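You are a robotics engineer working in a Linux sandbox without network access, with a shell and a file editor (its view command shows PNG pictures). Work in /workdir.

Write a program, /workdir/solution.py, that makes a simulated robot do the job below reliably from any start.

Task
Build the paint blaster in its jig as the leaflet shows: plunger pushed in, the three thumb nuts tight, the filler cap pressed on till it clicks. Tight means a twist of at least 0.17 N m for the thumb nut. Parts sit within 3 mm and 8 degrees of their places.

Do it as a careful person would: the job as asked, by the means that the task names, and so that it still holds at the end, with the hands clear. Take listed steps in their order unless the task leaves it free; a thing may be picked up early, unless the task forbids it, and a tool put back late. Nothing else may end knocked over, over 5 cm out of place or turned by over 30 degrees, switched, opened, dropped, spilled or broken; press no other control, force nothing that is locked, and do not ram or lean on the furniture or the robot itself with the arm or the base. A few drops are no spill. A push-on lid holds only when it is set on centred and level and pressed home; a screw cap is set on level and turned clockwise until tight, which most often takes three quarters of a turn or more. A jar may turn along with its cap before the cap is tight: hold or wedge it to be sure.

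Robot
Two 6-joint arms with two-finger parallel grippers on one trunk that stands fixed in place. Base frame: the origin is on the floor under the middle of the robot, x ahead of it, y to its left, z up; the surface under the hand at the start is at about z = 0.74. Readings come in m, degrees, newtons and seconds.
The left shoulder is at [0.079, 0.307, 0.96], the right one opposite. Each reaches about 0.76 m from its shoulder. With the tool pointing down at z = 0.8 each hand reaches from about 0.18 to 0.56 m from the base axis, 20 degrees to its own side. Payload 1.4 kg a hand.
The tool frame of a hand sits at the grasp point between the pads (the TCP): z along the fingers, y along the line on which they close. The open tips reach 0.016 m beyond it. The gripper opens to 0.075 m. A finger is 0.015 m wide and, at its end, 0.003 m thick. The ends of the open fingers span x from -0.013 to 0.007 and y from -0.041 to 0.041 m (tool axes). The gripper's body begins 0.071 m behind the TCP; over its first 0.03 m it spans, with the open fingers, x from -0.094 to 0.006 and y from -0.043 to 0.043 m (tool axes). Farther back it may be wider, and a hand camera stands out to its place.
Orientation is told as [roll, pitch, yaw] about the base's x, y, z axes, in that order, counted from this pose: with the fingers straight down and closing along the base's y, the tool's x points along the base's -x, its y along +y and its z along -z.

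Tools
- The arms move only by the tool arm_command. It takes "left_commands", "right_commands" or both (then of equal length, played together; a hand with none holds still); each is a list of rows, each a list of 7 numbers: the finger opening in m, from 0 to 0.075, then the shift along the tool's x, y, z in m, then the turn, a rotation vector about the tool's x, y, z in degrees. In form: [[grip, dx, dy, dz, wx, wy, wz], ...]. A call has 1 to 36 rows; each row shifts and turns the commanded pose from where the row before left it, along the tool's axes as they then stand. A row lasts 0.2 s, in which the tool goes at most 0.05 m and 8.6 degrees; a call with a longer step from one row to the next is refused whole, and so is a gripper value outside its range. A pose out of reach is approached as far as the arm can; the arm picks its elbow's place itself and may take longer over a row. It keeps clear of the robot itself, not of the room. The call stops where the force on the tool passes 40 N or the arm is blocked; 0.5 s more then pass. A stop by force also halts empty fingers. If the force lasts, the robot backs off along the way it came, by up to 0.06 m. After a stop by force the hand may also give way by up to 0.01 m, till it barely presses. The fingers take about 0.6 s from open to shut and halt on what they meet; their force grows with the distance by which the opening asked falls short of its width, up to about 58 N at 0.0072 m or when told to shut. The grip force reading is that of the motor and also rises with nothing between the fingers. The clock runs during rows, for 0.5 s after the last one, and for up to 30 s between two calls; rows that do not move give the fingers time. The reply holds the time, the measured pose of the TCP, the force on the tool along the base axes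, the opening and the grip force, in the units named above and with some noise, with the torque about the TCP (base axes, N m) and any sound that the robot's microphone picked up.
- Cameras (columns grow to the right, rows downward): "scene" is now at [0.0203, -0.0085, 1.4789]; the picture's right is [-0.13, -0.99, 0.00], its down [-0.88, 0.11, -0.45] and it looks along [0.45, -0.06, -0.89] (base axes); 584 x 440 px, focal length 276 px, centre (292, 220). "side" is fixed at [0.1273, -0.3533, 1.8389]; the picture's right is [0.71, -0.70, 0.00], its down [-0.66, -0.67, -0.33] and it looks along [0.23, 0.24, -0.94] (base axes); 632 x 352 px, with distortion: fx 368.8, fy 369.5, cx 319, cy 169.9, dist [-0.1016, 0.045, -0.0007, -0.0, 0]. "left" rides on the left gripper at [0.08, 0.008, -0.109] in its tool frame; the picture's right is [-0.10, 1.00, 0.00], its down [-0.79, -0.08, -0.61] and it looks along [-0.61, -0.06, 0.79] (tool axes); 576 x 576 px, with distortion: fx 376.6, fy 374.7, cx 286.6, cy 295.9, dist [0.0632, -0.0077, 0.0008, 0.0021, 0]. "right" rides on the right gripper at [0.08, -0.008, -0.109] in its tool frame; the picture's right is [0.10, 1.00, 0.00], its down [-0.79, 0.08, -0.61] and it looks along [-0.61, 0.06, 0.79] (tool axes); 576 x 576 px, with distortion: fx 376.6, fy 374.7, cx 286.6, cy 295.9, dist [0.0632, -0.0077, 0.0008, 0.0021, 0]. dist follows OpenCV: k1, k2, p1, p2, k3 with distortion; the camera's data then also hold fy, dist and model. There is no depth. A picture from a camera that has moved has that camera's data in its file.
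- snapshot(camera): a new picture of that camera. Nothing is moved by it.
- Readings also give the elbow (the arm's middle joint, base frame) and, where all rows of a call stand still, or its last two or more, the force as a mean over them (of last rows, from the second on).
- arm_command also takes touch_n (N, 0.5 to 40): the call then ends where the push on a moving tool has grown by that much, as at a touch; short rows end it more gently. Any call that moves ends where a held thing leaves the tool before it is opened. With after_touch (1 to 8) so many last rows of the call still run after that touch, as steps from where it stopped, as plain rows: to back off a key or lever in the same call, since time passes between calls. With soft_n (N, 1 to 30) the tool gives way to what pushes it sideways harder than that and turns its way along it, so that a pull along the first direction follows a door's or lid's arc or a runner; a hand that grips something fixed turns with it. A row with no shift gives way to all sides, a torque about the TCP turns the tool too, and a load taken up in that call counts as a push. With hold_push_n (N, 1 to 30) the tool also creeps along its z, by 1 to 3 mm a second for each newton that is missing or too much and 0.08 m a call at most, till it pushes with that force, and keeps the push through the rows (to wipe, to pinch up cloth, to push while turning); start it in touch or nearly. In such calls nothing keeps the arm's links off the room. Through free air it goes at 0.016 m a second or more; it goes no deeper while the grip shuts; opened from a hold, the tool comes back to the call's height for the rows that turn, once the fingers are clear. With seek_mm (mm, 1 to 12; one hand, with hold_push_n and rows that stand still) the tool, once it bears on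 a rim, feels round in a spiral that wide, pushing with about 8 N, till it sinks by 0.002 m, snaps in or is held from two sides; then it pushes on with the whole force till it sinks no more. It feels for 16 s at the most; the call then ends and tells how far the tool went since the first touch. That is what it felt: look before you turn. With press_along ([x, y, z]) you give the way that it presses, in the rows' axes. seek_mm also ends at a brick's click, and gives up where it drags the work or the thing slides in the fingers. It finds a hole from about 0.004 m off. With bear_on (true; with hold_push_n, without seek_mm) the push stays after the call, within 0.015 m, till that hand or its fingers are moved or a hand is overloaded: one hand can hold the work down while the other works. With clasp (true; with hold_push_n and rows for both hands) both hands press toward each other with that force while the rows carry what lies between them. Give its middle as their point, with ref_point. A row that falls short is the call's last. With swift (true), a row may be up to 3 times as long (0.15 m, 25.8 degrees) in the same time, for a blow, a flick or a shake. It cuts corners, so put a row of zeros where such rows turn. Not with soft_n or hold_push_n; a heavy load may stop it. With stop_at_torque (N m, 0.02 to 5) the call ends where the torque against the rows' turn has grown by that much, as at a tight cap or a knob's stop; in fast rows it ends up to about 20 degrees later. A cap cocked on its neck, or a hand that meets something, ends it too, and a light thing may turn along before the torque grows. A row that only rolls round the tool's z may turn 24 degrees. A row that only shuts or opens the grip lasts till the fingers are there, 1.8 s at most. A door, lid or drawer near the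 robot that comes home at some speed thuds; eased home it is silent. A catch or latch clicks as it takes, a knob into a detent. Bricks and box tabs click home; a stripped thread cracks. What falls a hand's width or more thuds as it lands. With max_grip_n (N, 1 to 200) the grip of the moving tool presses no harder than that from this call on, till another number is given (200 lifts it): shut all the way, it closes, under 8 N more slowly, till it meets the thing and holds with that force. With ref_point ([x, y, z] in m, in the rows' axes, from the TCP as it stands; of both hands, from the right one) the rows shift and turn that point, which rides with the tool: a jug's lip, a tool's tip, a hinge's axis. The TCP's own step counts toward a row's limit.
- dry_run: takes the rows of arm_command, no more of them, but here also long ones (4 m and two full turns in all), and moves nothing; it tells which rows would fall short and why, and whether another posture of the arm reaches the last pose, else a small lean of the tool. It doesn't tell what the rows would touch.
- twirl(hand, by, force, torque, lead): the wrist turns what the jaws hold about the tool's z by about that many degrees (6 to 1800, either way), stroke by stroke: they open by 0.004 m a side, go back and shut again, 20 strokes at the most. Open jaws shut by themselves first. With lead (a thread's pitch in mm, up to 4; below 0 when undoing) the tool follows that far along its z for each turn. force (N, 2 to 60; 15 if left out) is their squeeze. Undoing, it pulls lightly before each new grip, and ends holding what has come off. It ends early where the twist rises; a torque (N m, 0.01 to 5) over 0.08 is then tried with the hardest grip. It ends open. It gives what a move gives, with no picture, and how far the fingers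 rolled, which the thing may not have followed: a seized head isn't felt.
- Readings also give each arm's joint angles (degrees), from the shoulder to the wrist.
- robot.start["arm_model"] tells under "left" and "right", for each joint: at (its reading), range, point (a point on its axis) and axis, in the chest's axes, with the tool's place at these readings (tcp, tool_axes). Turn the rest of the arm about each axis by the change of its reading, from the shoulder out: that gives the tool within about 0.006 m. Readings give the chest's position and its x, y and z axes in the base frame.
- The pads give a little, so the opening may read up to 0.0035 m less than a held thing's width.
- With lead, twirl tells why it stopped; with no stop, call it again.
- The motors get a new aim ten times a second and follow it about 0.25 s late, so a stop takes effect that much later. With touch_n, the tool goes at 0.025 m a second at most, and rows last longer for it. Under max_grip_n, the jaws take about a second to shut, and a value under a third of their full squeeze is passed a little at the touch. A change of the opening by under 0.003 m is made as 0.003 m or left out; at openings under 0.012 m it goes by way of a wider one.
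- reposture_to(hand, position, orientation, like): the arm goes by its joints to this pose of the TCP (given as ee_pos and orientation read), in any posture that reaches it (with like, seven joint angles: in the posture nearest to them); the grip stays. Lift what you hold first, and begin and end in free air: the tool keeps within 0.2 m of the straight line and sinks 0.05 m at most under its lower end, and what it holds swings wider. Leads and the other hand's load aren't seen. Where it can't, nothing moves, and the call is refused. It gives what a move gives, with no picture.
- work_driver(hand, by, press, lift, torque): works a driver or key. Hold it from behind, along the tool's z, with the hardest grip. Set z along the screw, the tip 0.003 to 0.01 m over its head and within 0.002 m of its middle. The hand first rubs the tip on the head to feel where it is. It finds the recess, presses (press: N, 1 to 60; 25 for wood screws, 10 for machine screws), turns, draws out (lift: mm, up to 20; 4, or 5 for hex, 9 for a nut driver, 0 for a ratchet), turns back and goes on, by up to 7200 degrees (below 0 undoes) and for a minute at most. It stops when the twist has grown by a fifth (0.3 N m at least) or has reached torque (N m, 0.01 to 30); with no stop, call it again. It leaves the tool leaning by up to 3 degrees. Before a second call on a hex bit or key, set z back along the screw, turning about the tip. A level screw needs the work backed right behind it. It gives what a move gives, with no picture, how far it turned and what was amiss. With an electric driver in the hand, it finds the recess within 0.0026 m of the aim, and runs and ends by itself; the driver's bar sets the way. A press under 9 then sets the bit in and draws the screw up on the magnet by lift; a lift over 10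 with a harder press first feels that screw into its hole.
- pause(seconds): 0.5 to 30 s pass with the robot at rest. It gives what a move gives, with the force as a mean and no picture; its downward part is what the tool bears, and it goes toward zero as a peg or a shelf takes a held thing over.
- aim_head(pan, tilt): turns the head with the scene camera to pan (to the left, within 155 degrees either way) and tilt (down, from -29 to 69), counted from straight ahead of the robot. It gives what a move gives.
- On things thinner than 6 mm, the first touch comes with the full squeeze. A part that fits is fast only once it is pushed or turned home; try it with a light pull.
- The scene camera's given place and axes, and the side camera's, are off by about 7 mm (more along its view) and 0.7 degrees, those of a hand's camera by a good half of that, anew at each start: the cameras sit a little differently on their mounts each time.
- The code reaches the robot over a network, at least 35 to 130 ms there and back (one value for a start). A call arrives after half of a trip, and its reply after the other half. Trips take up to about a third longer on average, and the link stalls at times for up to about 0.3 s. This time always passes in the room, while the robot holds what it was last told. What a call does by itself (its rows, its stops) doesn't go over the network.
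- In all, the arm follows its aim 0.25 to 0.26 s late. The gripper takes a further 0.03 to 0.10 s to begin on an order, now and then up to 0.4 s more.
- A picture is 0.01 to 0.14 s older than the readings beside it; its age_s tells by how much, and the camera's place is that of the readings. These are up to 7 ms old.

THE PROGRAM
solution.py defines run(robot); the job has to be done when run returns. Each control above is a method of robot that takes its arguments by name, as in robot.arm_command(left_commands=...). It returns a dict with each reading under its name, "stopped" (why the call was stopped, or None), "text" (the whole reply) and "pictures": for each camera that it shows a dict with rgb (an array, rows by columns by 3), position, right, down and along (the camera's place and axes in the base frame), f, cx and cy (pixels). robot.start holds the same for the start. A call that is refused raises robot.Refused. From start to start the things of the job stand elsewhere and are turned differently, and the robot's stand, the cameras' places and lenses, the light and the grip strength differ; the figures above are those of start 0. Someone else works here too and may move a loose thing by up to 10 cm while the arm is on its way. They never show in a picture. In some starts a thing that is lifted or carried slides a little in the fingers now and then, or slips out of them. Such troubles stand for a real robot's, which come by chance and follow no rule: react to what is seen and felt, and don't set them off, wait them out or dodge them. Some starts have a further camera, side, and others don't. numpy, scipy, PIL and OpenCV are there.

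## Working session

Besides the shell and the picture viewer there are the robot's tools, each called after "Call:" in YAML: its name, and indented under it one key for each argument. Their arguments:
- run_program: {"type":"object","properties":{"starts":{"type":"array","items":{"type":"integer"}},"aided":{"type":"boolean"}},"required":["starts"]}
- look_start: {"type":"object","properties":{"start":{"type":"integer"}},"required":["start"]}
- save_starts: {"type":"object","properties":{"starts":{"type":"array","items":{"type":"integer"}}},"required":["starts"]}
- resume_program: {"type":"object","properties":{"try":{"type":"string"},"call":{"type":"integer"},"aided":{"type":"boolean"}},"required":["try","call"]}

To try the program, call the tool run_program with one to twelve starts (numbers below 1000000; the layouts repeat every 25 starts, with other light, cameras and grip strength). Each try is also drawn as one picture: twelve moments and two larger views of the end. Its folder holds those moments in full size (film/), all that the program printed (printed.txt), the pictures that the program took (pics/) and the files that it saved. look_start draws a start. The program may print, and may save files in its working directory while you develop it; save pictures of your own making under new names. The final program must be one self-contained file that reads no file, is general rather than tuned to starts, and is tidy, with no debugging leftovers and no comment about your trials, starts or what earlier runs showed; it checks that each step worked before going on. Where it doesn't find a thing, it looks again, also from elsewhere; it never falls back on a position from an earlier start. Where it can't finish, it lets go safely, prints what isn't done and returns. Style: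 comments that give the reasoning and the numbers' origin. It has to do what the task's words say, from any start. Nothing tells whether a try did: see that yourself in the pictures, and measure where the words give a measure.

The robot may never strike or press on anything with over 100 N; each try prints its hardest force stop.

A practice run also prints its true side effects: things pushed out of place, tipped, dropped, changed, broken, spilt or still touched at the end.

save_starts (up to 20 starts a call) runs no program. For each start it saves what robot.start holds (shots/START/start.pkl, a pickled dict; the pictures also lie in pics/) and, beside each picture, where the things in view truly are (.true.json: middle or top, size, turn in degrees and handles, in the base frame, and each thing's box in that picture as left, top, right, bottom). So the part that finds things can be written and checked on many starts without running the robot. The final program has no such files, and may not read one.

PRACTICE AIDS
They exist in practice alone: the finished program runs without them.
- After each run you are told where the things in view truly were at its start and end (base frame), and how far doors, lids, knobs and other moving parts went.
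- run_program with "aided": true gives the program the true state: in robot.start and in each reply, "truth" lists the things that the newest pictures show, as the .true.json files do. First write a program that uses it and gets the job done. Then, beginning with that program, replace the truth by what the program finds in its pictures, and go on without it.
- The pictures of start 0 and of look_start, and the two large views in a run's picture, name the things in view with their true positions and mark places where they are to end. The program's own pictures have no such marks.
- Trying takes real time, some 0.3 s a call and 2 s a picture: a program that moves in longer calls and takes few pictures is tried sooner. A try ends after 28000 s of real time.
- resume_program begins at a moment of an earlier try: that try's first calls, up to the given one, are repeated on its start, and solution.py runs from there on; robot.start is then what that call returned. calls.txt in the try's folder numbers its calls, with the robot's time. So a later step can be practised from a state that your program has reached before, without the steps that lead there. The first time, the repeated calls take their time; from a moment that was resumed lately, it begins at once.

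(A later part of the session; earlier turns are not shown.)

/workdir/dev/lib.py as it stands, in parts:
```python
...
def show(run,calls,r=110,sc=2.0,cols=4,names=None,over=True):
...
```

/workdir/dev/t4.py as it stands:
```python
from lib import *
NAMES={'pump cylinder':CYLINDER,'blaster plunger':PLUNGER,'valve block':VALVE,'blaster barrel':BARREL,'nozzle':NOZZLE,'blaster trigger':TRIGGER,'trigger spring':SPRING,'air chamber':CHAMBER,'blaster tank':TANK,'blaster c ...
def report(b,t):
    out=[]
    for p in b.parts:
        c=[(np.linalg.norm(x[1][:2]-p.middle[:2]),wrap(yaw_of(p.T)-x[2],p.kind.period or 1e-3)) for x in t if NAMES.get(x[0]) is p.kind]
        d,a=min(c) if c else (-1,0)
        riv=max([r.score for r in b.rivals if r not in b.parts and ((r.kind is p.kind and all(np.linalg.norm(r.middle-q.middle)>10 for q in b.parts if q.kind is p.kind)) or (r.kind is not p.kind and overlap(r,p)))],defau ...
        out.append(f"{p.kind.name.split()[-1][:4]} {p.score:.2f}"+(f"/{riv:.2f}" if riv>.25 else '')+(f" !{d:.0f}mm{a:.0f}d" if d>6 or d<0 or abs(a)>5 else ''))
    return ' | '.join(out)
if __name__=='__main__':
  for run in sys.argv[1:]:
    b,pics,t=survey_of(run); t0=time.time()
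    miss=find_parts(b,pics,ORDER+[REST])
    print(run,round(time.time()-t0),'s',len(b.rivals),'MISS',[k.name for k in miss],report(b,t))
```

```bash
cd /workdir; cat src/h_handle.py src/i_job.py
```

```text
# ---------------------------------------------------------------------------------------------
# Taking and setting down. The arms yield by about 2.5 mm to a newton, so a few mm of overtravel
# are a light touch, and a part finds its way down a lead-in by itself.
# ---------------------------------------------------------------------------------------------
def approach(bench, part, arm, G, opening):
    """Brings the hand just above its pose G in the part's frame, and sees twice where the part is."""
    bench.make_way(arm)
    arm.opening = opening
    bench.travel(arm, shift(z=50) @ part.T @ G)
    for rise, reach in ((22, 12), (0, 4)):
        pic = bench.look(arm)
        # A part in the jig has just been seen from two sides, which is better than one look among the others.
        if not part.seated:
            fit = refit(bench, pic, part, reach)
            say('take', part.kind.name, rise, fit.score, small(inv(part.T) @ fit.tempered))  # dev
            if fit.score < 0.3:
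                raise Again(f'the {part.kind.name} is not where it was')
            part.put(fit.tempered)
        if rise:
            arm.move(shift(z=rise) @ part.T @ G)


def touch_down(bench, part, arm, G):
    """A touch on the flat top beside the part tells the hand's height better than the pictures do."""
    goal, fingers = part.T @ G, hand_shape(round(arm.width), 'fingers roots body')
    V = apply(goal, fingers.verts)
    tips = V[V[:, 2] < V[:, 2].min() + 0.5]
    floor = bench.floor(np.vstack([tips + d for d in (4 * X, 4 * Y, -4 * X, -4 * Y)]))
    down = shift(z=floor.max() - tips[0, 2]) @ goal
    if np.ptp(floor) > 1 or clearance((fingers, shift(z=3) @ down), bench.bodies()) < 2:
        return
    for depth in (6, 13):
        arm.move(shift(z=-depth) @ down, mm=5, free=False)
        # Friction alone holds the hand up to 3 mm above its aim.
        if (miss := arm.tool[2, 3] - down[2, 3]) > 3 - depth:
            break
    # The lowest part is 11 mm high.
    if miss > 9:
        raise Again('the fingers came down on something')
    before = arm.tool
    arm.touched(floor.max())
    # The part was seen from the hand, so it shifts with it.
    part.put(shift(*(arm.tool - before)[:3, 3]) @ part.T)


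def take(bench, part, hold):
    """Grips the part. Its pose in the tool frame is kept as arm.held."""
    arm, grasp, kind = hold.arm, hold.grasp, part.kind
    G = inv(part.T) @ hold.T @ grasp.T
    approach(bench, part, arm, G, grasp.opening(hold.spare))
    bench.misses[arm, grasp] += 1
    touch_down(bench, part, arm, G)
    goal = part.T @ G
    for _ in range(3):
        arm.move(goal, mm=10)
        say('at', small(inv(goal) @ arm.tool))  # dev
        if abs(arm.tool[2, 3] - goal[2, 3]) < 1.2:
            break
    if arm.tool[2, 3] > goal[2, 3] + 3.5:
        raise Again(f'the fingers came down on the {kind.name}')
    arm.fingers(0, max_grip_n=kind.squeeze)
    say('width', arm.width, grasp.width)  # dev
    # The opening reads up to 3.5 mm less than the thing is wide.
    if abs(arm.width - grasp.width + 1) > 4:
        raise Again(f'the fingers missed the {kind.name}')
    bench.misses[arm, grasp] -= 1
    # The fingers centre and square the part between them; along the pads it stays where it lay.
    error = untwist(inv(arm.tool) @ goal) * (1, 0, 1, 0.5, 1, 0.5)
    arm.load, arm.grasp, arm.held = part, grasp, twist(error) @ inv(grasp.T)
    part.seated = False


def lift(bench, arm):
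    arm.move(shift(z=30) @ arm.tool)
    check_load(bench, arm, fresh=True)


def check_load(bench, arm, fresh=False):
    """Sees how the load lies in the fingers.

    The first view has the plainest background; later ones replace it only if the load has slid.
    """
    part = arm.load
    if not arm.holding:
        raise Again(f'the {part.kind.name} has slipped out')
    pic = bench.look(arm)
    tool = pic.cam @ inv(arm.seat())
    frame = flat(*tool[:3, 3], yaw_of(tool @ turn(Z, 90)) + 90)
    others = [pic.hand] + bench.bodies(but=part)
    near, wide = (Fit(pic, part.kind.shape, tool @ arm.held, spread_of((mm, 0.7, mm / 1.5), (0.3, pitch, 1.5)), reach,
                      others, frame) for mm, pitch, reach in ((1.5, 0.05, 5), (4, 2, 16)))
    say('held', near.score, small(inv(frame) @ near.tempered @ inv(tool @ arm.held) @ frame), wide.score, small(inv(frame) @ wide.tempered @ inv(tool @ arm.held) @ frame), arm.width, pic.fixed)  # dev
    fit = wide if wide.score > near.score + 0.1 else near
    T = fit.tempered
    if fit.score > 0.3 and (fresh or fit is wide or gap(T, tool @ arm.held)[0] > 1.5):
        arm.held = inv(tool) @ T
    part.T = tool @ arm.held


def let_go(arm, spare):
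    # The strain is taken out of the arm first, or the hand would jump as the fingers open.
    arm.move(arm.tool, free=False)
    arm.fingers(arm.width + spare + 1)
    arm.load = None
    arm.move(shift(z=45) @ arm.tool)


def lay_down(bench, part, hold):
    arm = hold.arm
    bench.travel(arm, shift(z=15) @ hold.T @ inv(arm.held))
    arm.move(hold.T @ inv(arm.held), mm=6, push=-2 * Z)
    say('laid', small(inv(hold.T) @ arm.tool @ arm.held), arm.force)  # dev
    part.level = TABLE
    part.put(arm.tool @ arm.held)
    let_go(arm, hold.spare)


def nudge(bench, part):
    """Slides the part over the table to where it is easier to take."""
    arm, T, opening, path = plan_nudge(bench, part)
    G = inv(part.T) @ T
    approach(bench, part, arm, G, opening)
    touch_down(bench, part, arm, G)
    T = part.T @ G
    arm.move(T, mm=8, free=False)
    if opening:
        arm.fingers(0, max_grip_n=20)
    arm.move([M @ T for M in path], mm=10, degrees=5, free=False)
    part.T = path[-1] @ part.T
    if opening:
        arm.fingers(max(opening, arm.width + 10))
    arm.move(shift(z=45) @ arm.tool)


def hover(bench, arm, T, rim):
    """Brings the load by sight to 3 mm above the rim that it would land on if it missed T."""
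    bench.travel(arm, shift(z=rim + 25) @ T @ inv(arm.held))
    check_load(bench, arm)
    T = shift(z=rim + 3) @ T
    for _ in range(3):
        arm.move(T @ inv(arm.held), mm=10)
        check_load(bench, arm)
        say('off', small(inv(T) @ arm.load.T))  # dev
        if np.linalg.norm((arm.load.T - T)[:2, 3]) < 2.5:
            break


def offset(arm, T):
    """Where the load is, seen from the pose T."""
    return (inv(T) @ arm.tool @ arm.held)[:3, 3]


def ring(radius, u=X, v=Y):
    """Shifts that go once and a little more round a circle and end at its middle."""
    return [shift(*radius * (u * np.cos(a) + v * np.sin(a))) for a in np.arange(15) * np.pi / 6] + [np.eye(4)]


def feel_in(arm, T, enough, radii=(2, 3.5, 5, 6.5, 8)):
    """Lowers the load to T; where it lands on a rim, it is slid round in widening circles.

    The joints' friction swallows the first 3 mm of a circle. Gives the height that is left.
    """
    radii, goal = list(radii), T @ inv(arm.held)
    while (before := offset(arm, T)[2]) > enough:
        arm.move(shift(z=max(before - 6, -3)) @ goal, mm=2.5, free=False)
        say('down', small(inv(T) @ arm.tool @ arm.held), arm.force)  # dev
        if (height := offset(arm, T)[2]) > max(before - 1.5, enough):
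            if not radii:
                break
            arm.move([shift(z=height - 1) @ S @ goal for S in ring(radii.pop(0))], mm=2.5, push=-1.5 * Z)
            say('ring', radii, small(inv(T) @ arm.tool @ arm.held), arm.force)  # dev
    return offset(arm, T)[2]


# ---------------------------------------------------------------------------------------------
# Fitting. Each routine starts with the part in the hand and ends with the hand clear above it.
# ---------------------------------------------------------------------------------------------
def drop_in(bench, arm, T):
    kind = arm.load.kind
    hover(bench, arm, T, kind.rim)
    # The height is felt to about 1 mm, so in the shallowest pockets the search is kept short.
    height = feel_in(arm, T, min(kind.rim / 2, 2.5), (2, 3.5, 5, 6.5, 8) if kind.rim > 4 else (2, 3.5, 5))
    if height > 3.5:
        raise Again(f'the {kind.name} does not go down')
    arm.move([shift(z=height - 1) @ S @ T @ inv(arm.held) for S in ring(1.5)], mm=2.5, push=-3 * Z)
    say('push', small(inv(T) @ arm.tool @ arm.held), arm.force)  # dev
    let_go(arm, 4)


def slide(arm, T):
    """Slides the plunger along the bore to T, which lies 3 mm short of where it would bottom.

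    The hand aims a little low all the way: a rod that rides high lifts the cylinder out of its pocket.
    """
    lead, radii, low = 0.0, [2, 3.5, 5], shift(z=-2) @ T
    for _ in range(14):
        left = offset(arm, T)[0]
        say('slide', small(inv(T) @ arm.tool @ arm.held), arm.force)  # dev
        if abs(left) < 0.8:
            return
        arm.move(low @ shift(max(left - 14, lead)) @ inv(arm.held), mm=4, free=False)
        now = offset(arm, T)[0]
        if now < 5:
            lead = np.clip(lead - 0.7 * now, -6, 6)
        elif now > left - 3:
            # The tip has met the cylinder's face beside the bore.
            if not radii:
                break
            arm.move([low @ shift(now - 5) @ S @ inv(arm.held) for S in ring(radii.pop(0), Y, Z)], mm=2.5, free=False)
    if offset(arm, T)[0] > 5:
        arm.move(T @ shift(STROKE) @ inv(arm.held), mm=6, free=False)
        raise Again('the plunger does not go in')


def slide_in(bench, arm, T):
    """The plunger is laid into the muzzle's notch, which guides it into the bore."""
    hover(bench, arm, T @ shift(STROKE), PLUNGER.rim)
    feel_in(arm, T @ shift(STROKE), 1.5, (2, 3.5))
    slide(arm, T)
    let_go(arm, 10)


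def screw_on(bench, arm, T):
    """Runs a nut down its stud stroke by stroke and tightens it."""
    def arc(start, end, z=1.0):
        return [shift(z=z) @ T @ turn(Z, a) @ inv(arm.held) for a in np.linspace(start, end, int(abs(start - end) / 10) + 2)]

    def stroke(*legs, **options):
        """Gives the twist on the nut, and whether the pads have rolled off its middle, as they do if it stands."""
        try:
            arm.move(*legs, free=False, **options)
        except Again:
            return 0.0, True
        say('nut', small(inv(T) @ arm.tool @ arm.held), arm.force, arm.moment, arm.width)  # dev
        return (arm.moment + np.cross(arm.tool[:3, 3] - T[:3, 3], arm.force) / 1000)[2], np.hypot(*offset(arm, T)[:2]) > 3

    # The nut drops over the stud's end and meets the thread 9 mm above its seat.
    top = shift(z=9) @ T @ turn(Z, SWING)
    hover(bench, arm, top, NUT.rim - 9)
    if feel_in(arm, top, 2) > 3:
        raise Again('the thumb nut does not go on its stud')
    arm.move(arc(SWING, -SWING, 8), push=-2 * Z)
    wide, at, free, grip, firm = arm.width + 14, -SWING, [], 30, 0
    arm.load = None
    # It then takes some 19 strokes of 120 degrees. They are fast till the nut shows signs of standing.
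    for _ in range(22):
        felt, rolled = stroke(wide, arc(at, SWING), 0, arc(SWING, -SWING), degrees=24, swift=True, max_grip_n=grip)
        free.append(felt)
        if len(free) > 10 and (rolled or felt > np.median(free) + 0.14):
            break
    # The twist reads true to about 0.05 N m, so the nut is taken to 0.25, twice. The pads slip
    # at about 0.01 N m for each N of grip, which keeps the thread safe.
    grip = 36
    for _ in range(14):
        stroke(wide, arc(at, SWING), 0, degrees=24, swift=True, max_grip_n=grip)
        for at in np.arange(SWING - 15, -SWING - 1, -15):
            felt, rolled = stroke(arc(at + 15, at))
            firm += felt > np.median(free) + 0.22
            if rolled or firm == 2:
                break
        grip += 5 * rolled
        if firm == 2:
            say('TIGHT', len(free), grip)  # dev
            return let_go(arm, 14)
    raise Failed('a thumb nut does not get tight')


def press_on(bench, arm, T):
    """Sets the cap on the tank's neck and presses, harder and harder, till the microphone hears it snap."""
    hover(bench, arm, T, CAP.rim)
    height = feel_in(arm, T, 4)
    if height > 5:
        raise Again('the filler cap does not go on')
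    arm.heard = ''
    # The pads carry about as much as they grip, and the robot stops a push at 40 N.
    arm.fingers(0, max_grip_n=55)
    for force in (12, 18, 24, 30, 35, 40, 45):
        arm.move(shift(z=height) @ T @ inv(arm.held), push=-force * Z)
        say('press', force, small(inv(T) @ arm.tool @ arm.held), arm.force, arm.heard)  # dev
        if 'snap' in arm.heard or 'click' in arm.heard:
            arm.move(T @ inv(arm.held), free=False)
            return let_go(arm, 8)
    raise Again('the filler cap does not click')


def misplaced(bench, arm, part, T, limit):
    """Where the part is seen, if two views agree that it is that many mm or 6 degrees off T; else None."""
    kind, seen = part.kind, []
    for second in (False, True):
        pic = bench.visit(arm, apply(T, kind.shape.middle), 200, 50) if second else bench.look(arm)
        if pic:
            fit = Fit(pic, kind.shape, T, spread_of((3, 3, 0.3), (2, 2, 4)), 11, [pic.hand] + bench.bodies(but=part))
            off = untwist(inv(T @ shift(*kind.shape.middle)) @ fit.T @ shift(*kind.shape.middle))
            say('RESULT', kind.name, fit.score, off * (1, 1, 1, 57.3, 57.3, 57.3), pic.fixed)  # dev
            seen.append((off[:2], np.degrees(off[5]) * bool(kind.period)))
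            moved, turned = (np.mean(v, axis=0) for v in zip(*seen))
            if np.linalg.norm(moved) < limit and abs(turned) < 6:
                return None
    return T @ shift(*kind.shape.middle) @ flat(*moved, 0, turned) @ shift(*-kind.shape.middle)


def set_in(bench, part, hold):
    """Fits the part that the hand holds, and sets it right if it is then seen out of place."""
    arm, kind, T = hold.arm, part.kind, hold.T
    fitting = {PLUNGER: slide_in, NUT: screw_on, CAP: press_on}.get(kind, drop_in)
    fitting(bench, arm, T)
    for _ in range(2):
        part.T, part.seated, part.level = T, True, None
        # Nut and cap have told by feel and sound. The spring's outline is vague by 3 mm.
        seen = None if kind in (NUT, CAP) else misplaced(bench, arm, part, T, {PLUNGER: 1.8, SPRING: 4.5}.get(kind, 2.6))
        if seen is None:
            return
        say('REDO', kind.name)  # dev
        part.T = seen
        take(bench, part, Hold(arm, hold.grasp, seen, 9))
        if kind is PLUNGER:
            slide(arm, T)
            let_go(arm, 10)
        else:
            lift(bench, arm)
            fitting(bench, arm, T)
    part.T, part.seated = T, True
# ---------------------------------------------------------------------------------------------
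# The job.
# ---------------------------------------------------------------------------------------------
def free_hands(bench):
    """Lays down what a hand still holds, and brings both hands up clear. Gives where a lost load may lie."""
    lost = None
    for arm in bench.arms:
        part = arm.load
        if part and arm.holding:
            arm.move(shift(z=40) @ arm.tool, free=False)
            part.T = arm.tool @ arm.held
            mine = {(arm, arm.grasp): Hold(arm, arm.grasp, part.T, 14)}
            laying = staging(bench, part, mine, mine)[2]
            if laying:
                lay_down(bench, part, laying)
        elif part:
            lost = apply(arm.tool @ arm.held, part.kind.shape.middle)
        if arm.load or lowest([(hand_shape(round(arm.width)), arm.tool)]) < CRUISE - 5:
            let_go(arm, 10)
    return lost


def install(bench, kind, seat):
    """Brings a part of that kind to its seat, whatever has to be looked for or tried again on the way."""
    near = None
    for _ in range(14):
        part = None
        try:
            if near is not None or not bench.loose(kind):
                locate(bench, kind, near)
                near = None
            seatings = holds(bench, bench.loose(kind)[0], seat, seated=True)
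            if not seatings:
                raise Failed(f'no hand can set the {kind.name} in its place')
            (_, first, end), part = min(((plan(bench, p, seatings), p) for p in bench.loose(kind)), key=lambda v: v[0][0])
            if first is None:
                nudge(bench, part)
                near = bench.forget(part)
                continue
            say('PLAN', kind.name, first.arm.name, first.grasp.lean, first.grasp.width, end in seatings.values())  # dev
            take(bench, part, first)
            lift(bench, first.arm)
            if end in seatings.values():
                return set_in(bench, part, end)
            lay_down(bench, part, end)
        except Again as trouble:
            print(f'{kind.name}: {trouble}; trying again')
            say('AGAIN', kind.name, trouble)  # dev
            lost = free_hands(bench)
            if part:
                near = bench.forget(part)
                near = near if lost is None else lost
    raise Failed(f'the {kind.name} could not be fitted')


def run(robot):
    bench = Bench(robot)
    steps = [(kind, kind.seats[ORDER[:i].count(kind)]) for i, kind in enumerate(ORDER)]
    try:
        for arm in bench.arms:
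            bench.park(arm)
        bench.find_jig()
        survey(bench, ORDER)
        while steps:
            keep_state(bench, 14 - len(steps))  # dev
            install(bench, steps[0][0], bench.jig @ steps[0][1])
            steps.pop(0)
    except (Again, Failed, robot.Refused) as trouble:
        print(f'Stopped: {trouble}')
    try:
        free_hands(bench)
        for arm in bench.arms:
            bench.park(arm)
    except (Again, robot.Refused) as trouble:
        print(f'The hands could not be drawn back: {trouble}')
    print('Not fitted: ' + ', '.join(kind.name for kind, _ in steps) if steps else 'The blaster is built.')
```

```bash
cd /workdir; cat dev/hooks.py dev/x_full.py dev/P dev/tr.py dev/lib.py dev/ed.py dev/build.py; ls runs | tail -30
```

```text
# dev only: logging
import pickle as _pk, time as _tm, base64 as _b64, traceback as _tb
LOG=[]; CUR={'n':0,'t0':_tm.process_time()}
class Log:
    def __init__(s,robot): s.r=robot; s.start=robot.start; s.Refused=robot.Refused; note('start',{a:b for a,b in s.start.items() if a!='pictures'})
    def __getattr__(s,n):
        f=getattr(s.r,n)
        def g(**k):
            CUR['n']+=1
            r=f(**k)
            for p in (r.get('pictures') or {}).values(): p['call']=CUR['n']
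            LOG.append(('call',CUR['n'],n,k,{a:b for a,b in r.items() if a!='pictures'}))
            if r.get('truth'): CUR['truth']=r['truth']
            return r
        return g
_pi=Picture.__init__
def _pinit(self,data): _pi(self,data); self.call=data.get('call',0)
Picture.__init__=_pinit
SHAPES={id(k.shape):k.name for k in ORDER+[REST]}; SHAPES[id(JIG)]='jig'
_fi=Fit.__init__
def _finit(self,pic,shape,T,*a,**k):
    _fi(self,pic,shape,T,*a,**k)
    if id(shape) in SHAPES and k.get('most')!=250: note('fit',pic.call,SHAPES[id(shape)],pic.cam,T,self.T,self.score,self.clear,self.length)
Fit.__init__=_finit
_le=Arm.learn; _lo=Arm.loosen
def _learn(self,predict,seen,cover):
    note('learn',self.name,predict.__name__,self.read,self.errors.copy(),predict(self.errors),seen,cover,self.width,self.told_seat,self.foot); _le(self,predict,seen,cover)
def _loosen(self,share): note('loosen',self.name,share,self.read); _lo(self,share)
Arm.learn=_learn; Arm.loosen=_loosen
def note(*a): LOG.append(('note',CUR['n'])+a)
def small(T): return '['+' '.join(f'{v:.1f}' for v in untwist(T)*[1,1,1,57.3,57.3,57.3])+']'
def say(*a): note('say',' '.join(f'{v:.2f}' if isinstance(v,(float,np.floating)) else str(v) for v in a))
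def save(): _pk.dump(LOG,open('log.pkl','wb')); print('calls',CUR['n'],'cpu',round(_tm.process_time()-CUR['t0']),'MB',__import__('resource').getrusage(0).ru_maxrss//1024)
KINDS={k.name:k for k in ORDER+[REST]}
def keep_state(b,tag):
    note('state',tag,dict(jig=b.jig,leaf=b.leaflet[1],parts=[(p.kind.name,p.T,p.score,p.seated) for p in b.parts],
        arms=[{k:(b.parts.index(v) if isinstance(v,Part) else v) for k,v in vars(a).items() if k not in('robot','grasp')} for a in b.arms]))
def restore(robot,s):
    b=Bench.__new__(Bench); b.robot=robot; b.jig=s['jig']; b.leaflet=LEAFLET,s['leaf']; b.misses=collections.Counter(); b.doubted=[]; b.parts=[]; b.arms=[]
    for n,T,sc,se in s['parts']: p=Part(KINDS[n],T,sc); p.seated=se; b.parts.append(p)
    for d in s['arms']:
        a=Arm.__new__(Arm); a.heard=''; a.grasp=None; vars(a).update(d); a.robot=robot; b.arms.append(a)
        if a.load is not None: a.load=b.parts[a.load]
    return b
TRUE={'pump cylinder':CYLINDER,'blaster plunger':PLUNGER,'valve block':VALVE,'blaster barrel':BARREL,'nozzle':NOZZLE,'blaster trigger':TRIGGER,'trigger spring':SPRING,'air chamber':CHAMBER,'blaster tank':TANK,'blaster cover':COVER,'filler cap':CAP,'thumb nut':NUT,'plunger rest':REST}
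OFF={VALVE:(-2.4,0),TRIGGER:(-1,9.5),TANK:(0,5.2),COVER:(-103.5,5)}
def parts_from_truth(b,t):
    S=[x for x in t if 'shell' in x['name']][0]['centre']
    M=b.jig@inv(flat(S[0]*1000,S[1]*1000,748,-90)@shift(-103.5,5,0))
    for x in t:
        k=TRUE.get(x['name'])
        if k:
            T=M@flat(x['centre'][0]*1000,x['centre'][1]*1000,740,x['yaw'])@shift(*OFF.get(k,(0,0)))
            if k is PLUNGER: T=T@shift(z=x['centre'][2]*1000-740)@turn(Y,-4.5)@shift(z=-11)
            b.parts.append(Part(k,T))
STATE=None
np.set_printoptions(precision=2,suppress=True,linewidth=170)
_run=run
def run(robot):
    robot=Log(robot)
    try: _run(robot)
    finally: save()
#!/bin/bash
python /workdir/dev/p.py "$@" | sed 's/np.float64//g; s/\([0-9]\)\.0\b/\1/g; s/-0 /0 /g' | grep -v "^[0-9]* bore" | cut -c1-${W:-170}
"""tr.py run from to regex: true poses in the blaster's frame at the snapshots"""
import sys,glob,pickle,re,numpy as np
run=sorted(glob.glob(f'/workdir/runs/{sys.argv[1]}*'))[0]; a,b=int(sys.argv[2]),int(sys.argv[3]); S=None
for l in pickle.load(open(run+'/log.pkl','rb')):
    if l[0]!='call' or not l[4].get('truth'): continue
    for x in l[4]['truth']:
        if 'shell' in x['name'] and S is None: S=np.array(x['centre'])*1000
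    if a<=l[1]<=b and l[2]=='snapshot':
        o=[f"{x['name'].split()[-1]} ({S[1]+103.5-x['centre'][1]*1000:.1f} {x['centre'][0]*1000-S[0]-5:.1f} {x['centre'][2]*1000-748:.1f} y{x['yaw']+90:.0f} t{x['tilt']:.0f})" for x in l[4]['truth'] if re.search(sys.argv[4],x['name'])]
        print(l[1],' '.join(o))
import glob,json,pickle,sys,time
for _f in sorted(glob.glob('/workdir/src/[a-y]_*.py')): exec(compile(open(_f).read(),_f,'exec'))
said=[]
def say(*a): said.append(a)
def note(*a): pass
def small(T): return untwist(T)*[1,1,1,57.3,57.3,57.3]
np.set_printoptions(precision=2,suppress=True,linewidth=170)
Picture.call=0
def loadpic(f):
    p=json.load(open(f.replace('.png','.json'))); p['rgb']=cv2.imread(f)[:,:,::-1].copy(); return Picture(p)
def draw(pic,px,col=(0,0,255),sc=3,im=None,gam=0.7):
    if im is None: im=cv2.resize((255*(pic.rgb[:,:,::-1]/255.)**gam).astype(np.uint8),None,fx=sc,fy=sc,interpolation=cv2.INTER_CUBIC)
    for p in px: cv2.circle(im,tuple((((p+0.5)*sc-0.5)*16).round().astype(int).tolist()),12,col,-1,cv2.LINE_AA,4)
    return im
def crop(pic,c,r,sc,px=(),gam=0.7,flip=True):
    M=np.array([[sc,0,(r-c[0])*sc],[0,sc,(r-c[1])*sc]],float); n=int(2*r*sc)
    im=cv2.warpAffine((255*(pic.rgb[:,:,::-1]/255.)**gam).astype(np.uint8),M,(n,n),flags=cv2.INTER_CUBIC)
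    for k,q in enumerate(px):
        for p in q: cv2.circle(im,tuple(((M@np.r_[p,1])*16).round().astype(int).tolist()),11,[(0,0,255),(0,255,0),(255,0,0),(255,0,255)][k%4],-1,cv2.LINE_AA,4)
    return im[::-1,::-1].copy() if flip else im
def tile(ims,cols,f='/workdir/tmp/a.png'):
    h=max(i.shape[0] for i in ims); w=max(i.shape[1] for i in ims)
    ims=[cv2.copyMakeBorder(i,0,h-i.shape[0],0,w-i.shape[1],0) for i in ims]
    while len(ims)%cols: ims.append(np.zeros_like(ims[0]))
    cv2.imwrite(f,np.vstack([np.hstack(ims[i:i+cols]) for i in range(0,len(ims),cols)]))
def rp(prm): return ' '.join(f'{k}={v:.1f}' for k,v in prm.items())
def reading(r,h):
    return pose(Rotation.from_euler('xyz',r[h+'_orientation'],degrees=True).as_matrix()@np.diag([-1,1,-1]),np.array(r[h+'_ee_pos'])*1000)
def bundle2(fn,prm,free,views,Ts,sig,pri=2.0,step=2.0,rough=False):
    """views: dict(pic, g(group), arg, up, keep, mask); Ts: {group: [T, T0, weights]}"""
    m=len(free); G_=list(Ts); N=m+6*len(G_); H=np.zeros((N,N)); b=np.zeros(N); res=[]; cache={}
    for j,g in enumerate(G_):
        ix=np.arange(m+6*j,m+6*j+6); T,T0,pw=Ts[g]; H[ix,ix]+=np.r_[[.02]*3,[20]*3]+pw; b[ix]-=pw*untwist(inv(T0)@T)
    for v in views:
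        arg=v.get('arg',()); 
        if arg not in cache:
            sh=Shape(fn(prm,*arg),step,rough); dV=[]
            for k in free:
                q=dict(prm); q[k]+=0.05; dV.append((np.vstack([s.reshape(-1,3) for s,_ in fn(q,*arg)])-sh.verts)/0.05)
            cache[arg]=sh,np.array(dV).reshape(m,len(sh.verts),3)
        sh,dV=cache[arg]; j=G_.index(v['g']); ix=np.r_[:m,m+6*j:m+6*j+6]; T=Ts[v['g']][0]; pic=v['pic']
        e=Edges(pic,sh,T,v.get('others',()),most=2000)
        if v.get('keep'): e.only(v['keep'](sh.points[e.index]))
        if v.get('outline'): e.only(e.outline)
        if v.get('mask') is not None:
            px=pic.pixels(apply(T,sh.points[e.index])).round().astype(int); e.only(~v['mask'][px[:,1],px[:,0]])
        i=e.index; v['px']=pic.pixels(apply(T,sh.points[i]))
        if len(i)==0: res.append((0,0)); continue
        o,w,G=e.match(T,sig); q=w.mean(); w=w*e.weight; P=sh.points[i]
        f=sh.frac[i][None,:,None]; dP=dV[:,sh.ends[i,0]]*(1-f)+dV[:,sh.ends[i,1]]*f
        J=np.c_[(dP*G).sum(2).T,G,np.cross(P,G)]
        H[np.ix_(ix,ix)]+=J.T@(J*w[:,None]); b[ix]+=J.T@(w*o); res.append((np.sqrt((w*o*o).sum()/max(w.sum(),1e-9)),q))
    H[np.arange(m),np.arange(m)]+=4/pri**2
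    d=np.linalg.solve(H,b)
    for k,x in zip(free,d): prm[k]+=x
    for j,g in enumerate(G_): Ts[g][0]=Ts[g][0]@twist(d[m+6*j:m+6*j+6])
    return np.array(res)
MOUNT={h:pose(square_up(np.array([[s*.0965,.9953,0],[-.7870,s*.0763,-.6122],[-.6093,s*.059,.7907]]).T),(80,-8*s,-109.4)) for h,s in (('left',-1),('right',1))}
def outline(pic,sh,T,others=()): return pic.pixels(apply(T,sh.points[Edges(pic,sh,T,others,2000).index]))
@functools.cache
def runlog(run): return pickle.load(open(f'/workdir/runs/{run}/log.pkl','rb'))
def runpic(run,n,cam=None):
    calls=[l[1] for l in runlog(run) if l[0]=='call' and l[2]=='snapshot']
    fs=sorted(glob.glob(f'/workdir/runs/{run}/pics/*.png'),key=lambda f:int(f.split('/')[-1].split('_')[0]))
    p=loadpic(fs[len(fs)-len(calls)+calls.index(n)])
    if cam is not None: p.cam=cam
    return p
def label(im,t): cv2.putText(im,str(t),(4,16),0,0.5,(0,0,0),3); cv2.putText(im,str(t),(4,16),0,0.5,(255,255,255),1); return im
def whole(pic,px=(),sc=0.6,flip=True): return crop(pic,pic.size/2,pic.size[0]/2,sc,px,flip=flip)
class _R: pass
def survey_of(run):
    from truth import start,truth
    s=int(run.split('start')[1])%25; L=runlog(run); r=_R(); r.start=start(s); b=Bench(r)
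    _,_,_,b.jig,lf=[l for l in L if l[2]=='jig'][0]; b.leaflet=LEAFLET,lf; pics=[]
    for a in b.arms:
        a.told_seat=None
        _,_,_,_,a.errors,a.doubt=[l for l in L if l[2]=='errors' and l[3]==a.name][0]
        for l in L:
            if l[2]=='view' and l[3]==a.name:
                p=runpic(run,l[4]); a.read=l[5]; a.told_seat=inv(a.read)@p.told
                p.cam=l[8] if l[9] else a.camera(a.errors*np.r_[np.ones(15),np.zeros(6)]); p.hand=b.hand_in(a,p); p.call=l[4]; pics.append(p)
    t=truth(s); S=[x for x in t if 'shell' in x['name']][0]['centre']
    M=b.jig@inv(flat(S[0]*1000,S[1]*1000,748,-90)@shift(-103.5,5,0))
    return b,pics,[(x['name'],apply(M,np.array(x['centre'])*1000),x['yaw']+yaw_of(M),x['tilt']) for x in t]
def RUN(r): return sorted(glob.glob(f'/workdir/runs/{r}*'))[0].split('/')[-1]
def show(run,calls,r=110,sc=2.0,cols=4,names=None,over=True):
    run=RUN(run); K={k.name:k.shape for k in ORDER+[REST]}; K['jig']=JIG; ims=[]
    for c in calls:
        pic=runpic(run,c); F={}
        for l in runlog(run):
            if l[2]=='fit' and l[3]==c and (names is None or l[4] in names): F[l[4]]=l
        px=[]; mid=pic.size/2
        for n,l in F.items():
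            pic.cam=l[5]; px.append(outline(pic,K[n],l[7])[::2])
            if n!='jig': mid=pic.pixels(apply(l[7],K[n].middle))
        if r>=288: mid=pic.size/2
        ims.append(label(crop(pic,mid,r,sc,px if over else ()),f"{c} "+' '.join(f'{n[:5]} {l[8]:.2f}' for n,l in F.items())))
    tile(ims,min(cols,len(ims)))
def edgeview(pic,sh,T,others=(),c=None,r=288,sc=1.6,gam=0.6,most=1500):
    e=Edges(pic,sh,T,others,most); o,s,_=e.match(T,1.0); px=e.lay(T)[0]
    return crop(pic,pic.size/2 if c is None else c,r,sc,[px[s<0.3],px[s>=0.3]],gam=gam),np.average(s,weights=e.weight)
def lastfit(run,c,name): return [l for l in runlog(run) if l[2]=='fit' and l[3]==c and l[4]==name][-1]
def context(run,c):
    """picture with the camera as predicted before the jig fix, and the bodies that hide the jig"""
    L=runlog(run); K={k.name:k for k in ORDER+[REST]}
    f=[l for l in L if l[2]=='fit' and l[3]==c]; pic=runpic(run,c,f[0][5]); st=[l for l in L if l[2]=='state' and l[1]<c]
    name=[l for l in L if l[0]=='call' and l[1]==c][0][3]['camera']
    w=[l for l in L if l[0]=='call' and l[1]<c and name+'_gripper_width' in l[4]][-1][4][name+'_gripper_width']*1000
    seat=MOUNT[name]; others=[]
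    if st:
        a=st[-1][4]['arms'][name=='right']; seat=a['told_seat']@twist(a['errors'][SEAT])
        others=[(K[n].shape,T) for n,T,_,s in st[-1][4]['parts'] if s]
    pic.hand=hand_shape(round(w),'fingers roots body'),pic.cam@inv(seat); pic.seat=seat; pic.width=w
    p=[l for l in f if l[4]!='jig']
    if p: others.append((K[p[-1][4]].shape,pic.cam@inv(p[-1][5])@p[-1][7]))
    return pic,[pic.hand]+others,f
def _p(f): return '/workdir/'+(f if '/' in f else 'src/'+f)+('' if f.endswith('.py') else '.py')
def sub(f,a,b):
    f=_p(f); s=open(f).read()
    if s.count(a)!=1: print('FAILED',f,s.count(a),repr(a[:70])); return
    open(f,'w').write(s.replace(a,b))
def between(f,a,b,new):
    """replaces from the start of a up to the start of b (None: the end)"""
    f=_p(f); s=open(f).read()
    if s.count(a)!=1 or (b and b not in s[s.index(a)+1:]): print('FAILED',f,s.count(a),repr(a[:70])); open('/workdir/tmp/failed.txt','a').write(new); return
    i=s.index(a); j=len(s) if b is None else s.index(b,i+1)
    open(f,'w').write(s[:i]+new+s[j:])
"""build.py [final] | build.py x_file.py [run tag]  (the state kept under that tag in that run is embedded)"""
import glob,sys,re,pickle,base64
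src=[open(f).read().rstrip('\n') for f in sorted(glob.glob('/workdir/src/*.py'))]
if sys.argv[1:]==['final']: src=[re.sub(r'(?m)^.*# dev\n?','',s).rstrip('\n') for s in src]
else:
    src+=[open('/workdir/dev/'+f).read() for f in ('hooks.py',sys.argv[1])]
    S={}
    for a in sys.argv[2:]:
        run,tag=a.split(':'); run=glob.glob(f'/workdir/runs/{run}*')[0]
        l=[l for l in pickle.load(open(f'{run}/log.pkl','rb')) if l[2]=='state' and str(l[3])==tag][0]
        print('resume',run.split('/')[-1],'call',l[1]); S[a]=(l[1],l[3],l[4])
    if S: src.append(f"STATE=_pk.loads(_b64.b64decode({base64.b64encode(pickle.dumps(S))!r}))")
open('/workdir/solution.py','w').write('\n\n\n'.join(src)+'\n')
012_start3
013_start26
013_start27
013_start30
013_start34
013_start37
013_start39
013_start41
013_start44
014_start5
015_start5
015_start8
016_start5
016_start8
017_start13
018_start13
019_start13
020_start13
021_start13
022_start13
023_start53
023_start58
025_start100
025_start101
025_start102
025_start107
025_start108
025_start112
025_start114
025_start124
```

```bash
cd /workdir/dev; ./P 025_start107 | grep -n -E "PLAN|AGAIN|RESULT|REDO" | head -60; cat /workdir/runs/025_start107/printed.txt | tail -20
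```

```text
4:39 PLAN air chamber right 20 22 True
19:61 RESULT air chamber 0.35 [ 0.57  0.02 -0.01 -0.69 -0.63 -2.77] True
20:61 PLAN valve block right 46 30 False
29:76 PLAN valve block right 10 30 True
50:104 RESULT valve block 0.57 [-0.03  0.19 -0.03 -0.18 -0.3   1.04] True
51:104 PLAN pump cylinder right 0 24.40 True
68:128 RESULT pump cylinder 0.45 [-0.18  0.73  0.05  1.31 -0.42  0.64] True
73:138 PLAN plunger left 46 22 False
83:154 PLAN plunger right 10 22 True
100:178 RESULT plunger 0.43 [ 0.95 -0.41  0.02  5.11 -0.38 -1.98] True
101:178 PLAN nozzle right 0 45 False
109:192 PLAN nozzle right 0 45 True
121:211 RESULT nozzle 0.57 [ 0.3  -0.05 -0.09 -0.62  2.74  0.56] True
122:211 PLAN barrel right 0 12.20 True
136:232 RESULT barrel 0.51 [-0.45  0.5  -0.06  0.9   1.75 -0.06] True
137:232 PLAN spring left 10 22 True
160:263 RESULT spring 0.48 [ -2.75 -10.23   0.04  -0.68   0.17  -1.23] True
161:265 RESULT spring 0.48 [ -4.52 -10.92   0.12  -0.65   0.03   6.14] True
162:265 REDO spring
167:273 AGAIN spring the fingers missed the spring
spring: the fingers missed the spring; trying again
Stopped: the spring is nowhere to be seen
Not fitted: spring, trigger, tank, cover, thumb nut, thumb nut, thumb nut, filler cap
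calls 360 cpu 113 MB 261
```

```bash
cd /workdir/dev; ./P 025_start107 232 280; python tr.py 025_start107 232 280 spring
```

```text
232 RESULT barrel 0.51 [-0.45  0.5  -0.06  0.9   1.75 -0.06] True
232 PLAN spring left 10 22 True
235 take spring 22 0.56 [-0.1 0.6 -1 0 0.2 4.1]
237 take spring 0 0.51 [-0.4 -0.2 0.1 0 0 -4.4]
238 touched -0.55
239 at [-2.9 -0.1 -1.6 -0.2 -0.6 0.5]
240 at [-0.5 -1.1 0.3 0.3 0.1 0.1]
241 width 21.10 22
243 held 0.56 [-0.2 0.3 0 0 0 0.2] 0.54 [-0.8 0.3 -0.9 0 0.2 0.1] 21.10 True
245 held 0.62 [0.6 -0.2 0 0 0 -0.4] 0.56 [1.8 -0.2 1.7 0 -0.3 -0.8] 21.10 True
247 held 0.37 [3.6 0 -1.4 0 0 -0.4] 0.37 [7.6 -1.8 5.5 0 -1.7 -2.5] 21.10 True
247 off [0.8 5.1 -4.4 0.1 0.1 -0.4]
249 held 0.37 [-2.9 -0.4 1 0 0 0.3] 0.51 [0.8 -1.6 4.6 0 -0.9 -0.9] 21.10 True
249 off [1.7 3 3.1 1.2 -0.2 -1]
251 held 0.38 [1.2 0.4 -0.4 0 0 -0.1] 0.62 [4.9 -1.2 5.2 0 -1.2 -0.4] 21.10 True
251 off [1.7 5.8 6.2 1.2 -0.1 -0.3]
252 down [-1.4 -0.3 14.4 -0.1 0.3 -0.1] [-0.7  1.5  1.3]
253 ring [3.5, 5, 6.5, 8] [-0.4 -0.2 15 -0.2 -0.1 -0.2] [ 1.9 -1.2  2.1]
254 down [-0.2 -0.3 14.8 -0.5 0.2 0.1] [0.2 0.3 1.8]
255 ring [5, 6.5, 8] [1 -3.4 12.2 -0.8 0 0] [-0.9  0.7  0.5]
256 down [-0.7 -5.4 8.5 -1.2 0.3 0.2] [-0.1 -0.7 -0.2]
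257 down [-0.9 -5.3 5.8 -1.2 0.3 0.1] [ 2.8 -0.9  1.4]
258 down [-0.8 -6 2.4 -1.4 0.2 0.2] [-0.9 -0.4 -0.3]
259 push [-1 -6.3 0.6 -1.6 0.4 0.2] [ 3.4 -1.   1.1]
263 RESULT spring 0.48 [ -2.75 -10.23   0.04  -0.68   0.17  -1.23] True
265 RESULT spring 0.48 [ -4.52 -10.92   0.12  -0.65   0.03   6.14] True
265 REDO spring
270 at [-2.7 -1.1 -1.5 0.3 -0.4 -0.1]
271 at [-1.9 -1.8 -1.4 0.4 -0.6 0]
272 at [-1.1 -2.5 -1.7 0.3 -0.5 -0.1]
273 width 0.00 22
273 AGAIN spring the fingers missed the spring
278 FOUND [] MISSING ['spring']
280 FOUND [('spring', [695, -273, 746], (0.17), False), ('spring', [699, -247, 746], (0.16), False), ('spring', [701, -199, 746], (0.18), False), ('spring', [708, -39, 74
232 spring (-58.5 -100.0 -2.0 y108 t0)
235 spring (-58.5 -100.0 -2.0 y108 t0)
237 spring (-58.5 -100.0 -2.0 y108 t0)
243 spring (-58.5 -101.0 28.0 y106 t0)
245 spring (39.5 29.0 48.0 y180 t0)
247 spring (36.5 28.0 23.0 y180 t0)
249 spring (37.5 31.0 25.0 y181 t0)
251 spring (38.5 34.0 23.0 y182 t1)
263 spring (40.5 48.0 9.0 y182 t0)
265 spring (40.5 48.0 9.0 y182 t0)
267 spring (40.5 48.0 9.0 y182 t0)
269 spring (40.5 48.0 9.0 y182 t0)
278 spring (40.5 48.0 10.0 y182 t0)
280 spring (40.5 48.0 10.0 y182 t0)
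```

```bash
cd /workdir/dev; cat > ../tmp/s.py <<'E'
from lib import *
show('025_start107',[243,245,247,249,251,263],r=90,sc=2.4,cols=3,names=['spring'])
E
PYTHONPATH=. python ../tmp/s.py; python cmp.py 025_start107 spring | tail -30
```

```text
39 spring 0.00 [ -59. -100.   -2.] err [421.2 341.7   0.5] yaw 40.6 tilt 0.0/0
235 spring 0.56 [ -59. -100.   -2.] err [ 1.8 -0.7 -1.9] yaw 1.9 tilt 0.2/0
237 spring 0.51 [ -59. -100.   -2.] err [ 1.1 -1.2  0.6] yaw -2.5 tilt 0.0/0
243 spring 0.54 [ -59. -101.   28.] err [ 2.6 -0.  -1.5] yaw -0.4 tilt 0.4/0
245 spring 0.56 [39. 29. 48.] err [-0.6 -2.3  3.1] yaw -0.9 tilt 0.6/0
247 spring 0.37 [36. 28. 23.] err [ -1.6 -11.8   9.7] yaw -2.4 tilt 1.8/0
249 spring 0.51 [37. 31. 25.] err [-1.6 -6.5  6.8] yaw -2.0 tilt 1.2/0
251 spring 0.62 [38. 34. 23.] err [ -2.5 -12.7  12.2] yaw -2.3 tilt 1.2/1
263 spring 0.48 [40. 48.  9.] err [ 0.1 -7.8  8. ] yaw -3.2 tilt 0.7/0
265 spring 0.48 [40. 48.  9.] err [ 1.9 -7.1  8.1] yaw 4.1 tilt 0.7/0
280 spring 0.55 [40. 48. 10.] err [ 66.7 215.9 -11.5] yaw 6.7 tilt 0.0/0
282 spring 0.00 [40. 48. 10.] err [ 66.5 215.2 -11.5] yaw 9.9 tilt 0.0/0
284 spring 0.00 [40. 48. 10.] err [ 66.5 215.3 -11.5] yaw 9.9 tilt 0.0/0Traceback (most recent call last):
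  File "/workdir/dev/../tmp/s.py", line 1, in <module>
    from lib import *
  File "/workdir/dev/lib.py", line 2, in <module>
    for _f in sorted(glob.glob('/workdir/src/[a-y]_*.py')): exec(compile(open(_f).read(),_f,'exec'))
                                                            ~~~~^^^^^^^^^^^^^^^^^^^^^^^^^^^^^^^^^^^^
  File "/workdir/src/a_geom.py", line 5, in <module>
    import cv2
ModuleNotFoundError: No module named 'cv2'
```

View /workdir/tmp/a.png

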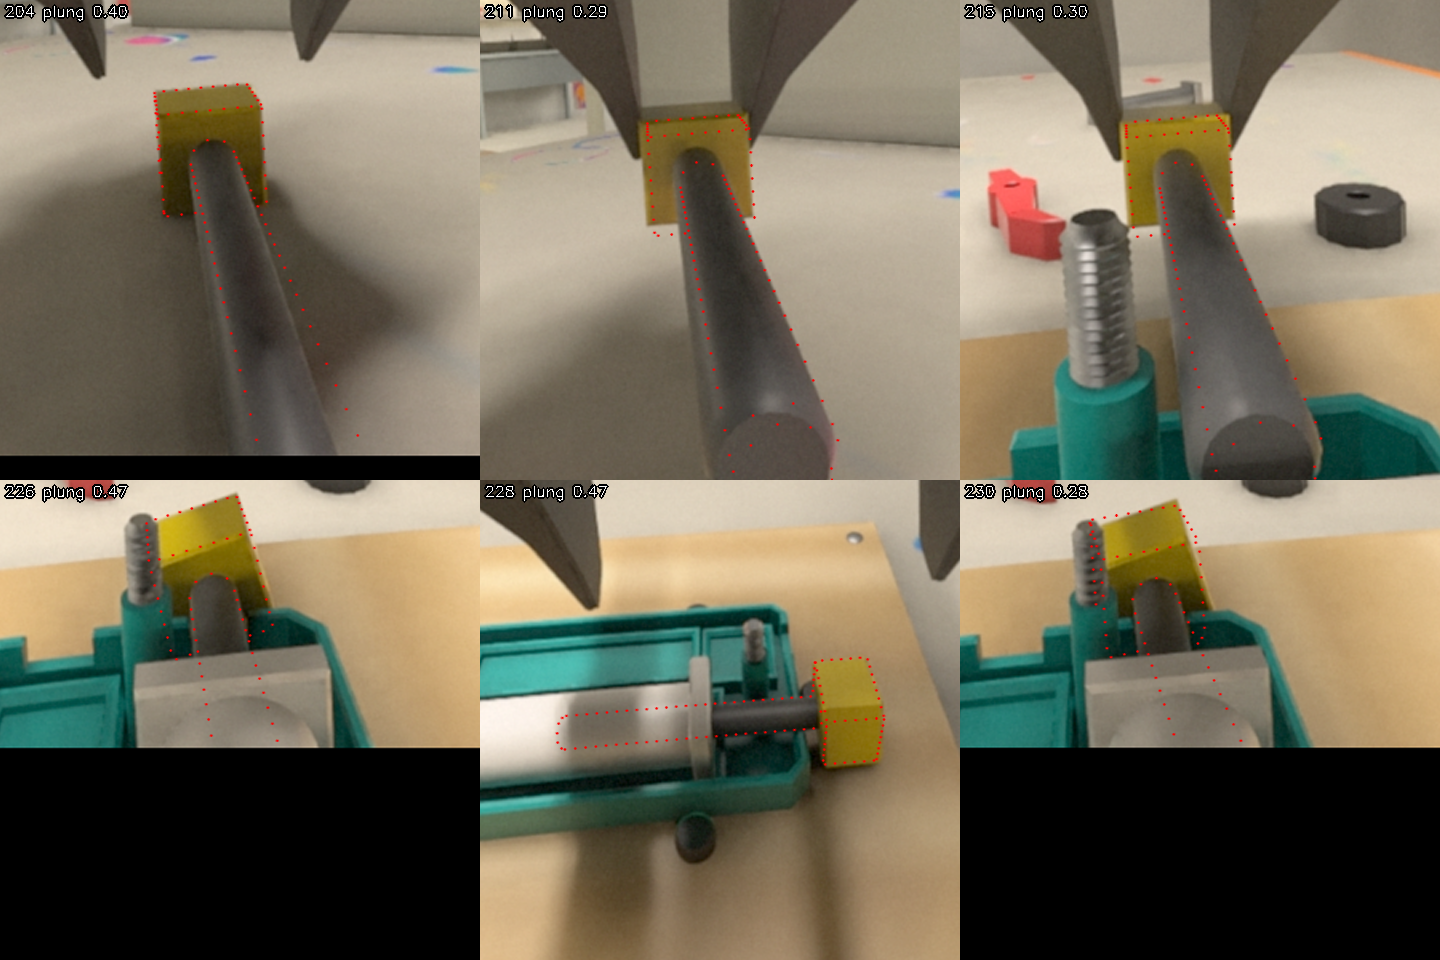

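```bash
cd /workdir/dev; echo $PYTHONPATH; cat > R <<'E'
#!/bin/bash
# R < script : runs a script from stdin with the dev folder on the path
rm -f /workdir/tmp/a.png; cat > /workdir/tmp/s_$$.py; cd /workdir/dev; PYTHONPATH=.:$PYTHONPATH python /workdir/tmp/s_$$.py "$@"; rm /workdir/tmp/s_$$.py
E
chmod +x R; ./R <<'E'
from lib import *
show('025_start107',[243,245,247,249,251,263],r=90,sc=2.4,cols=3,names=['spring'])
E
```

```text
(no output)
```

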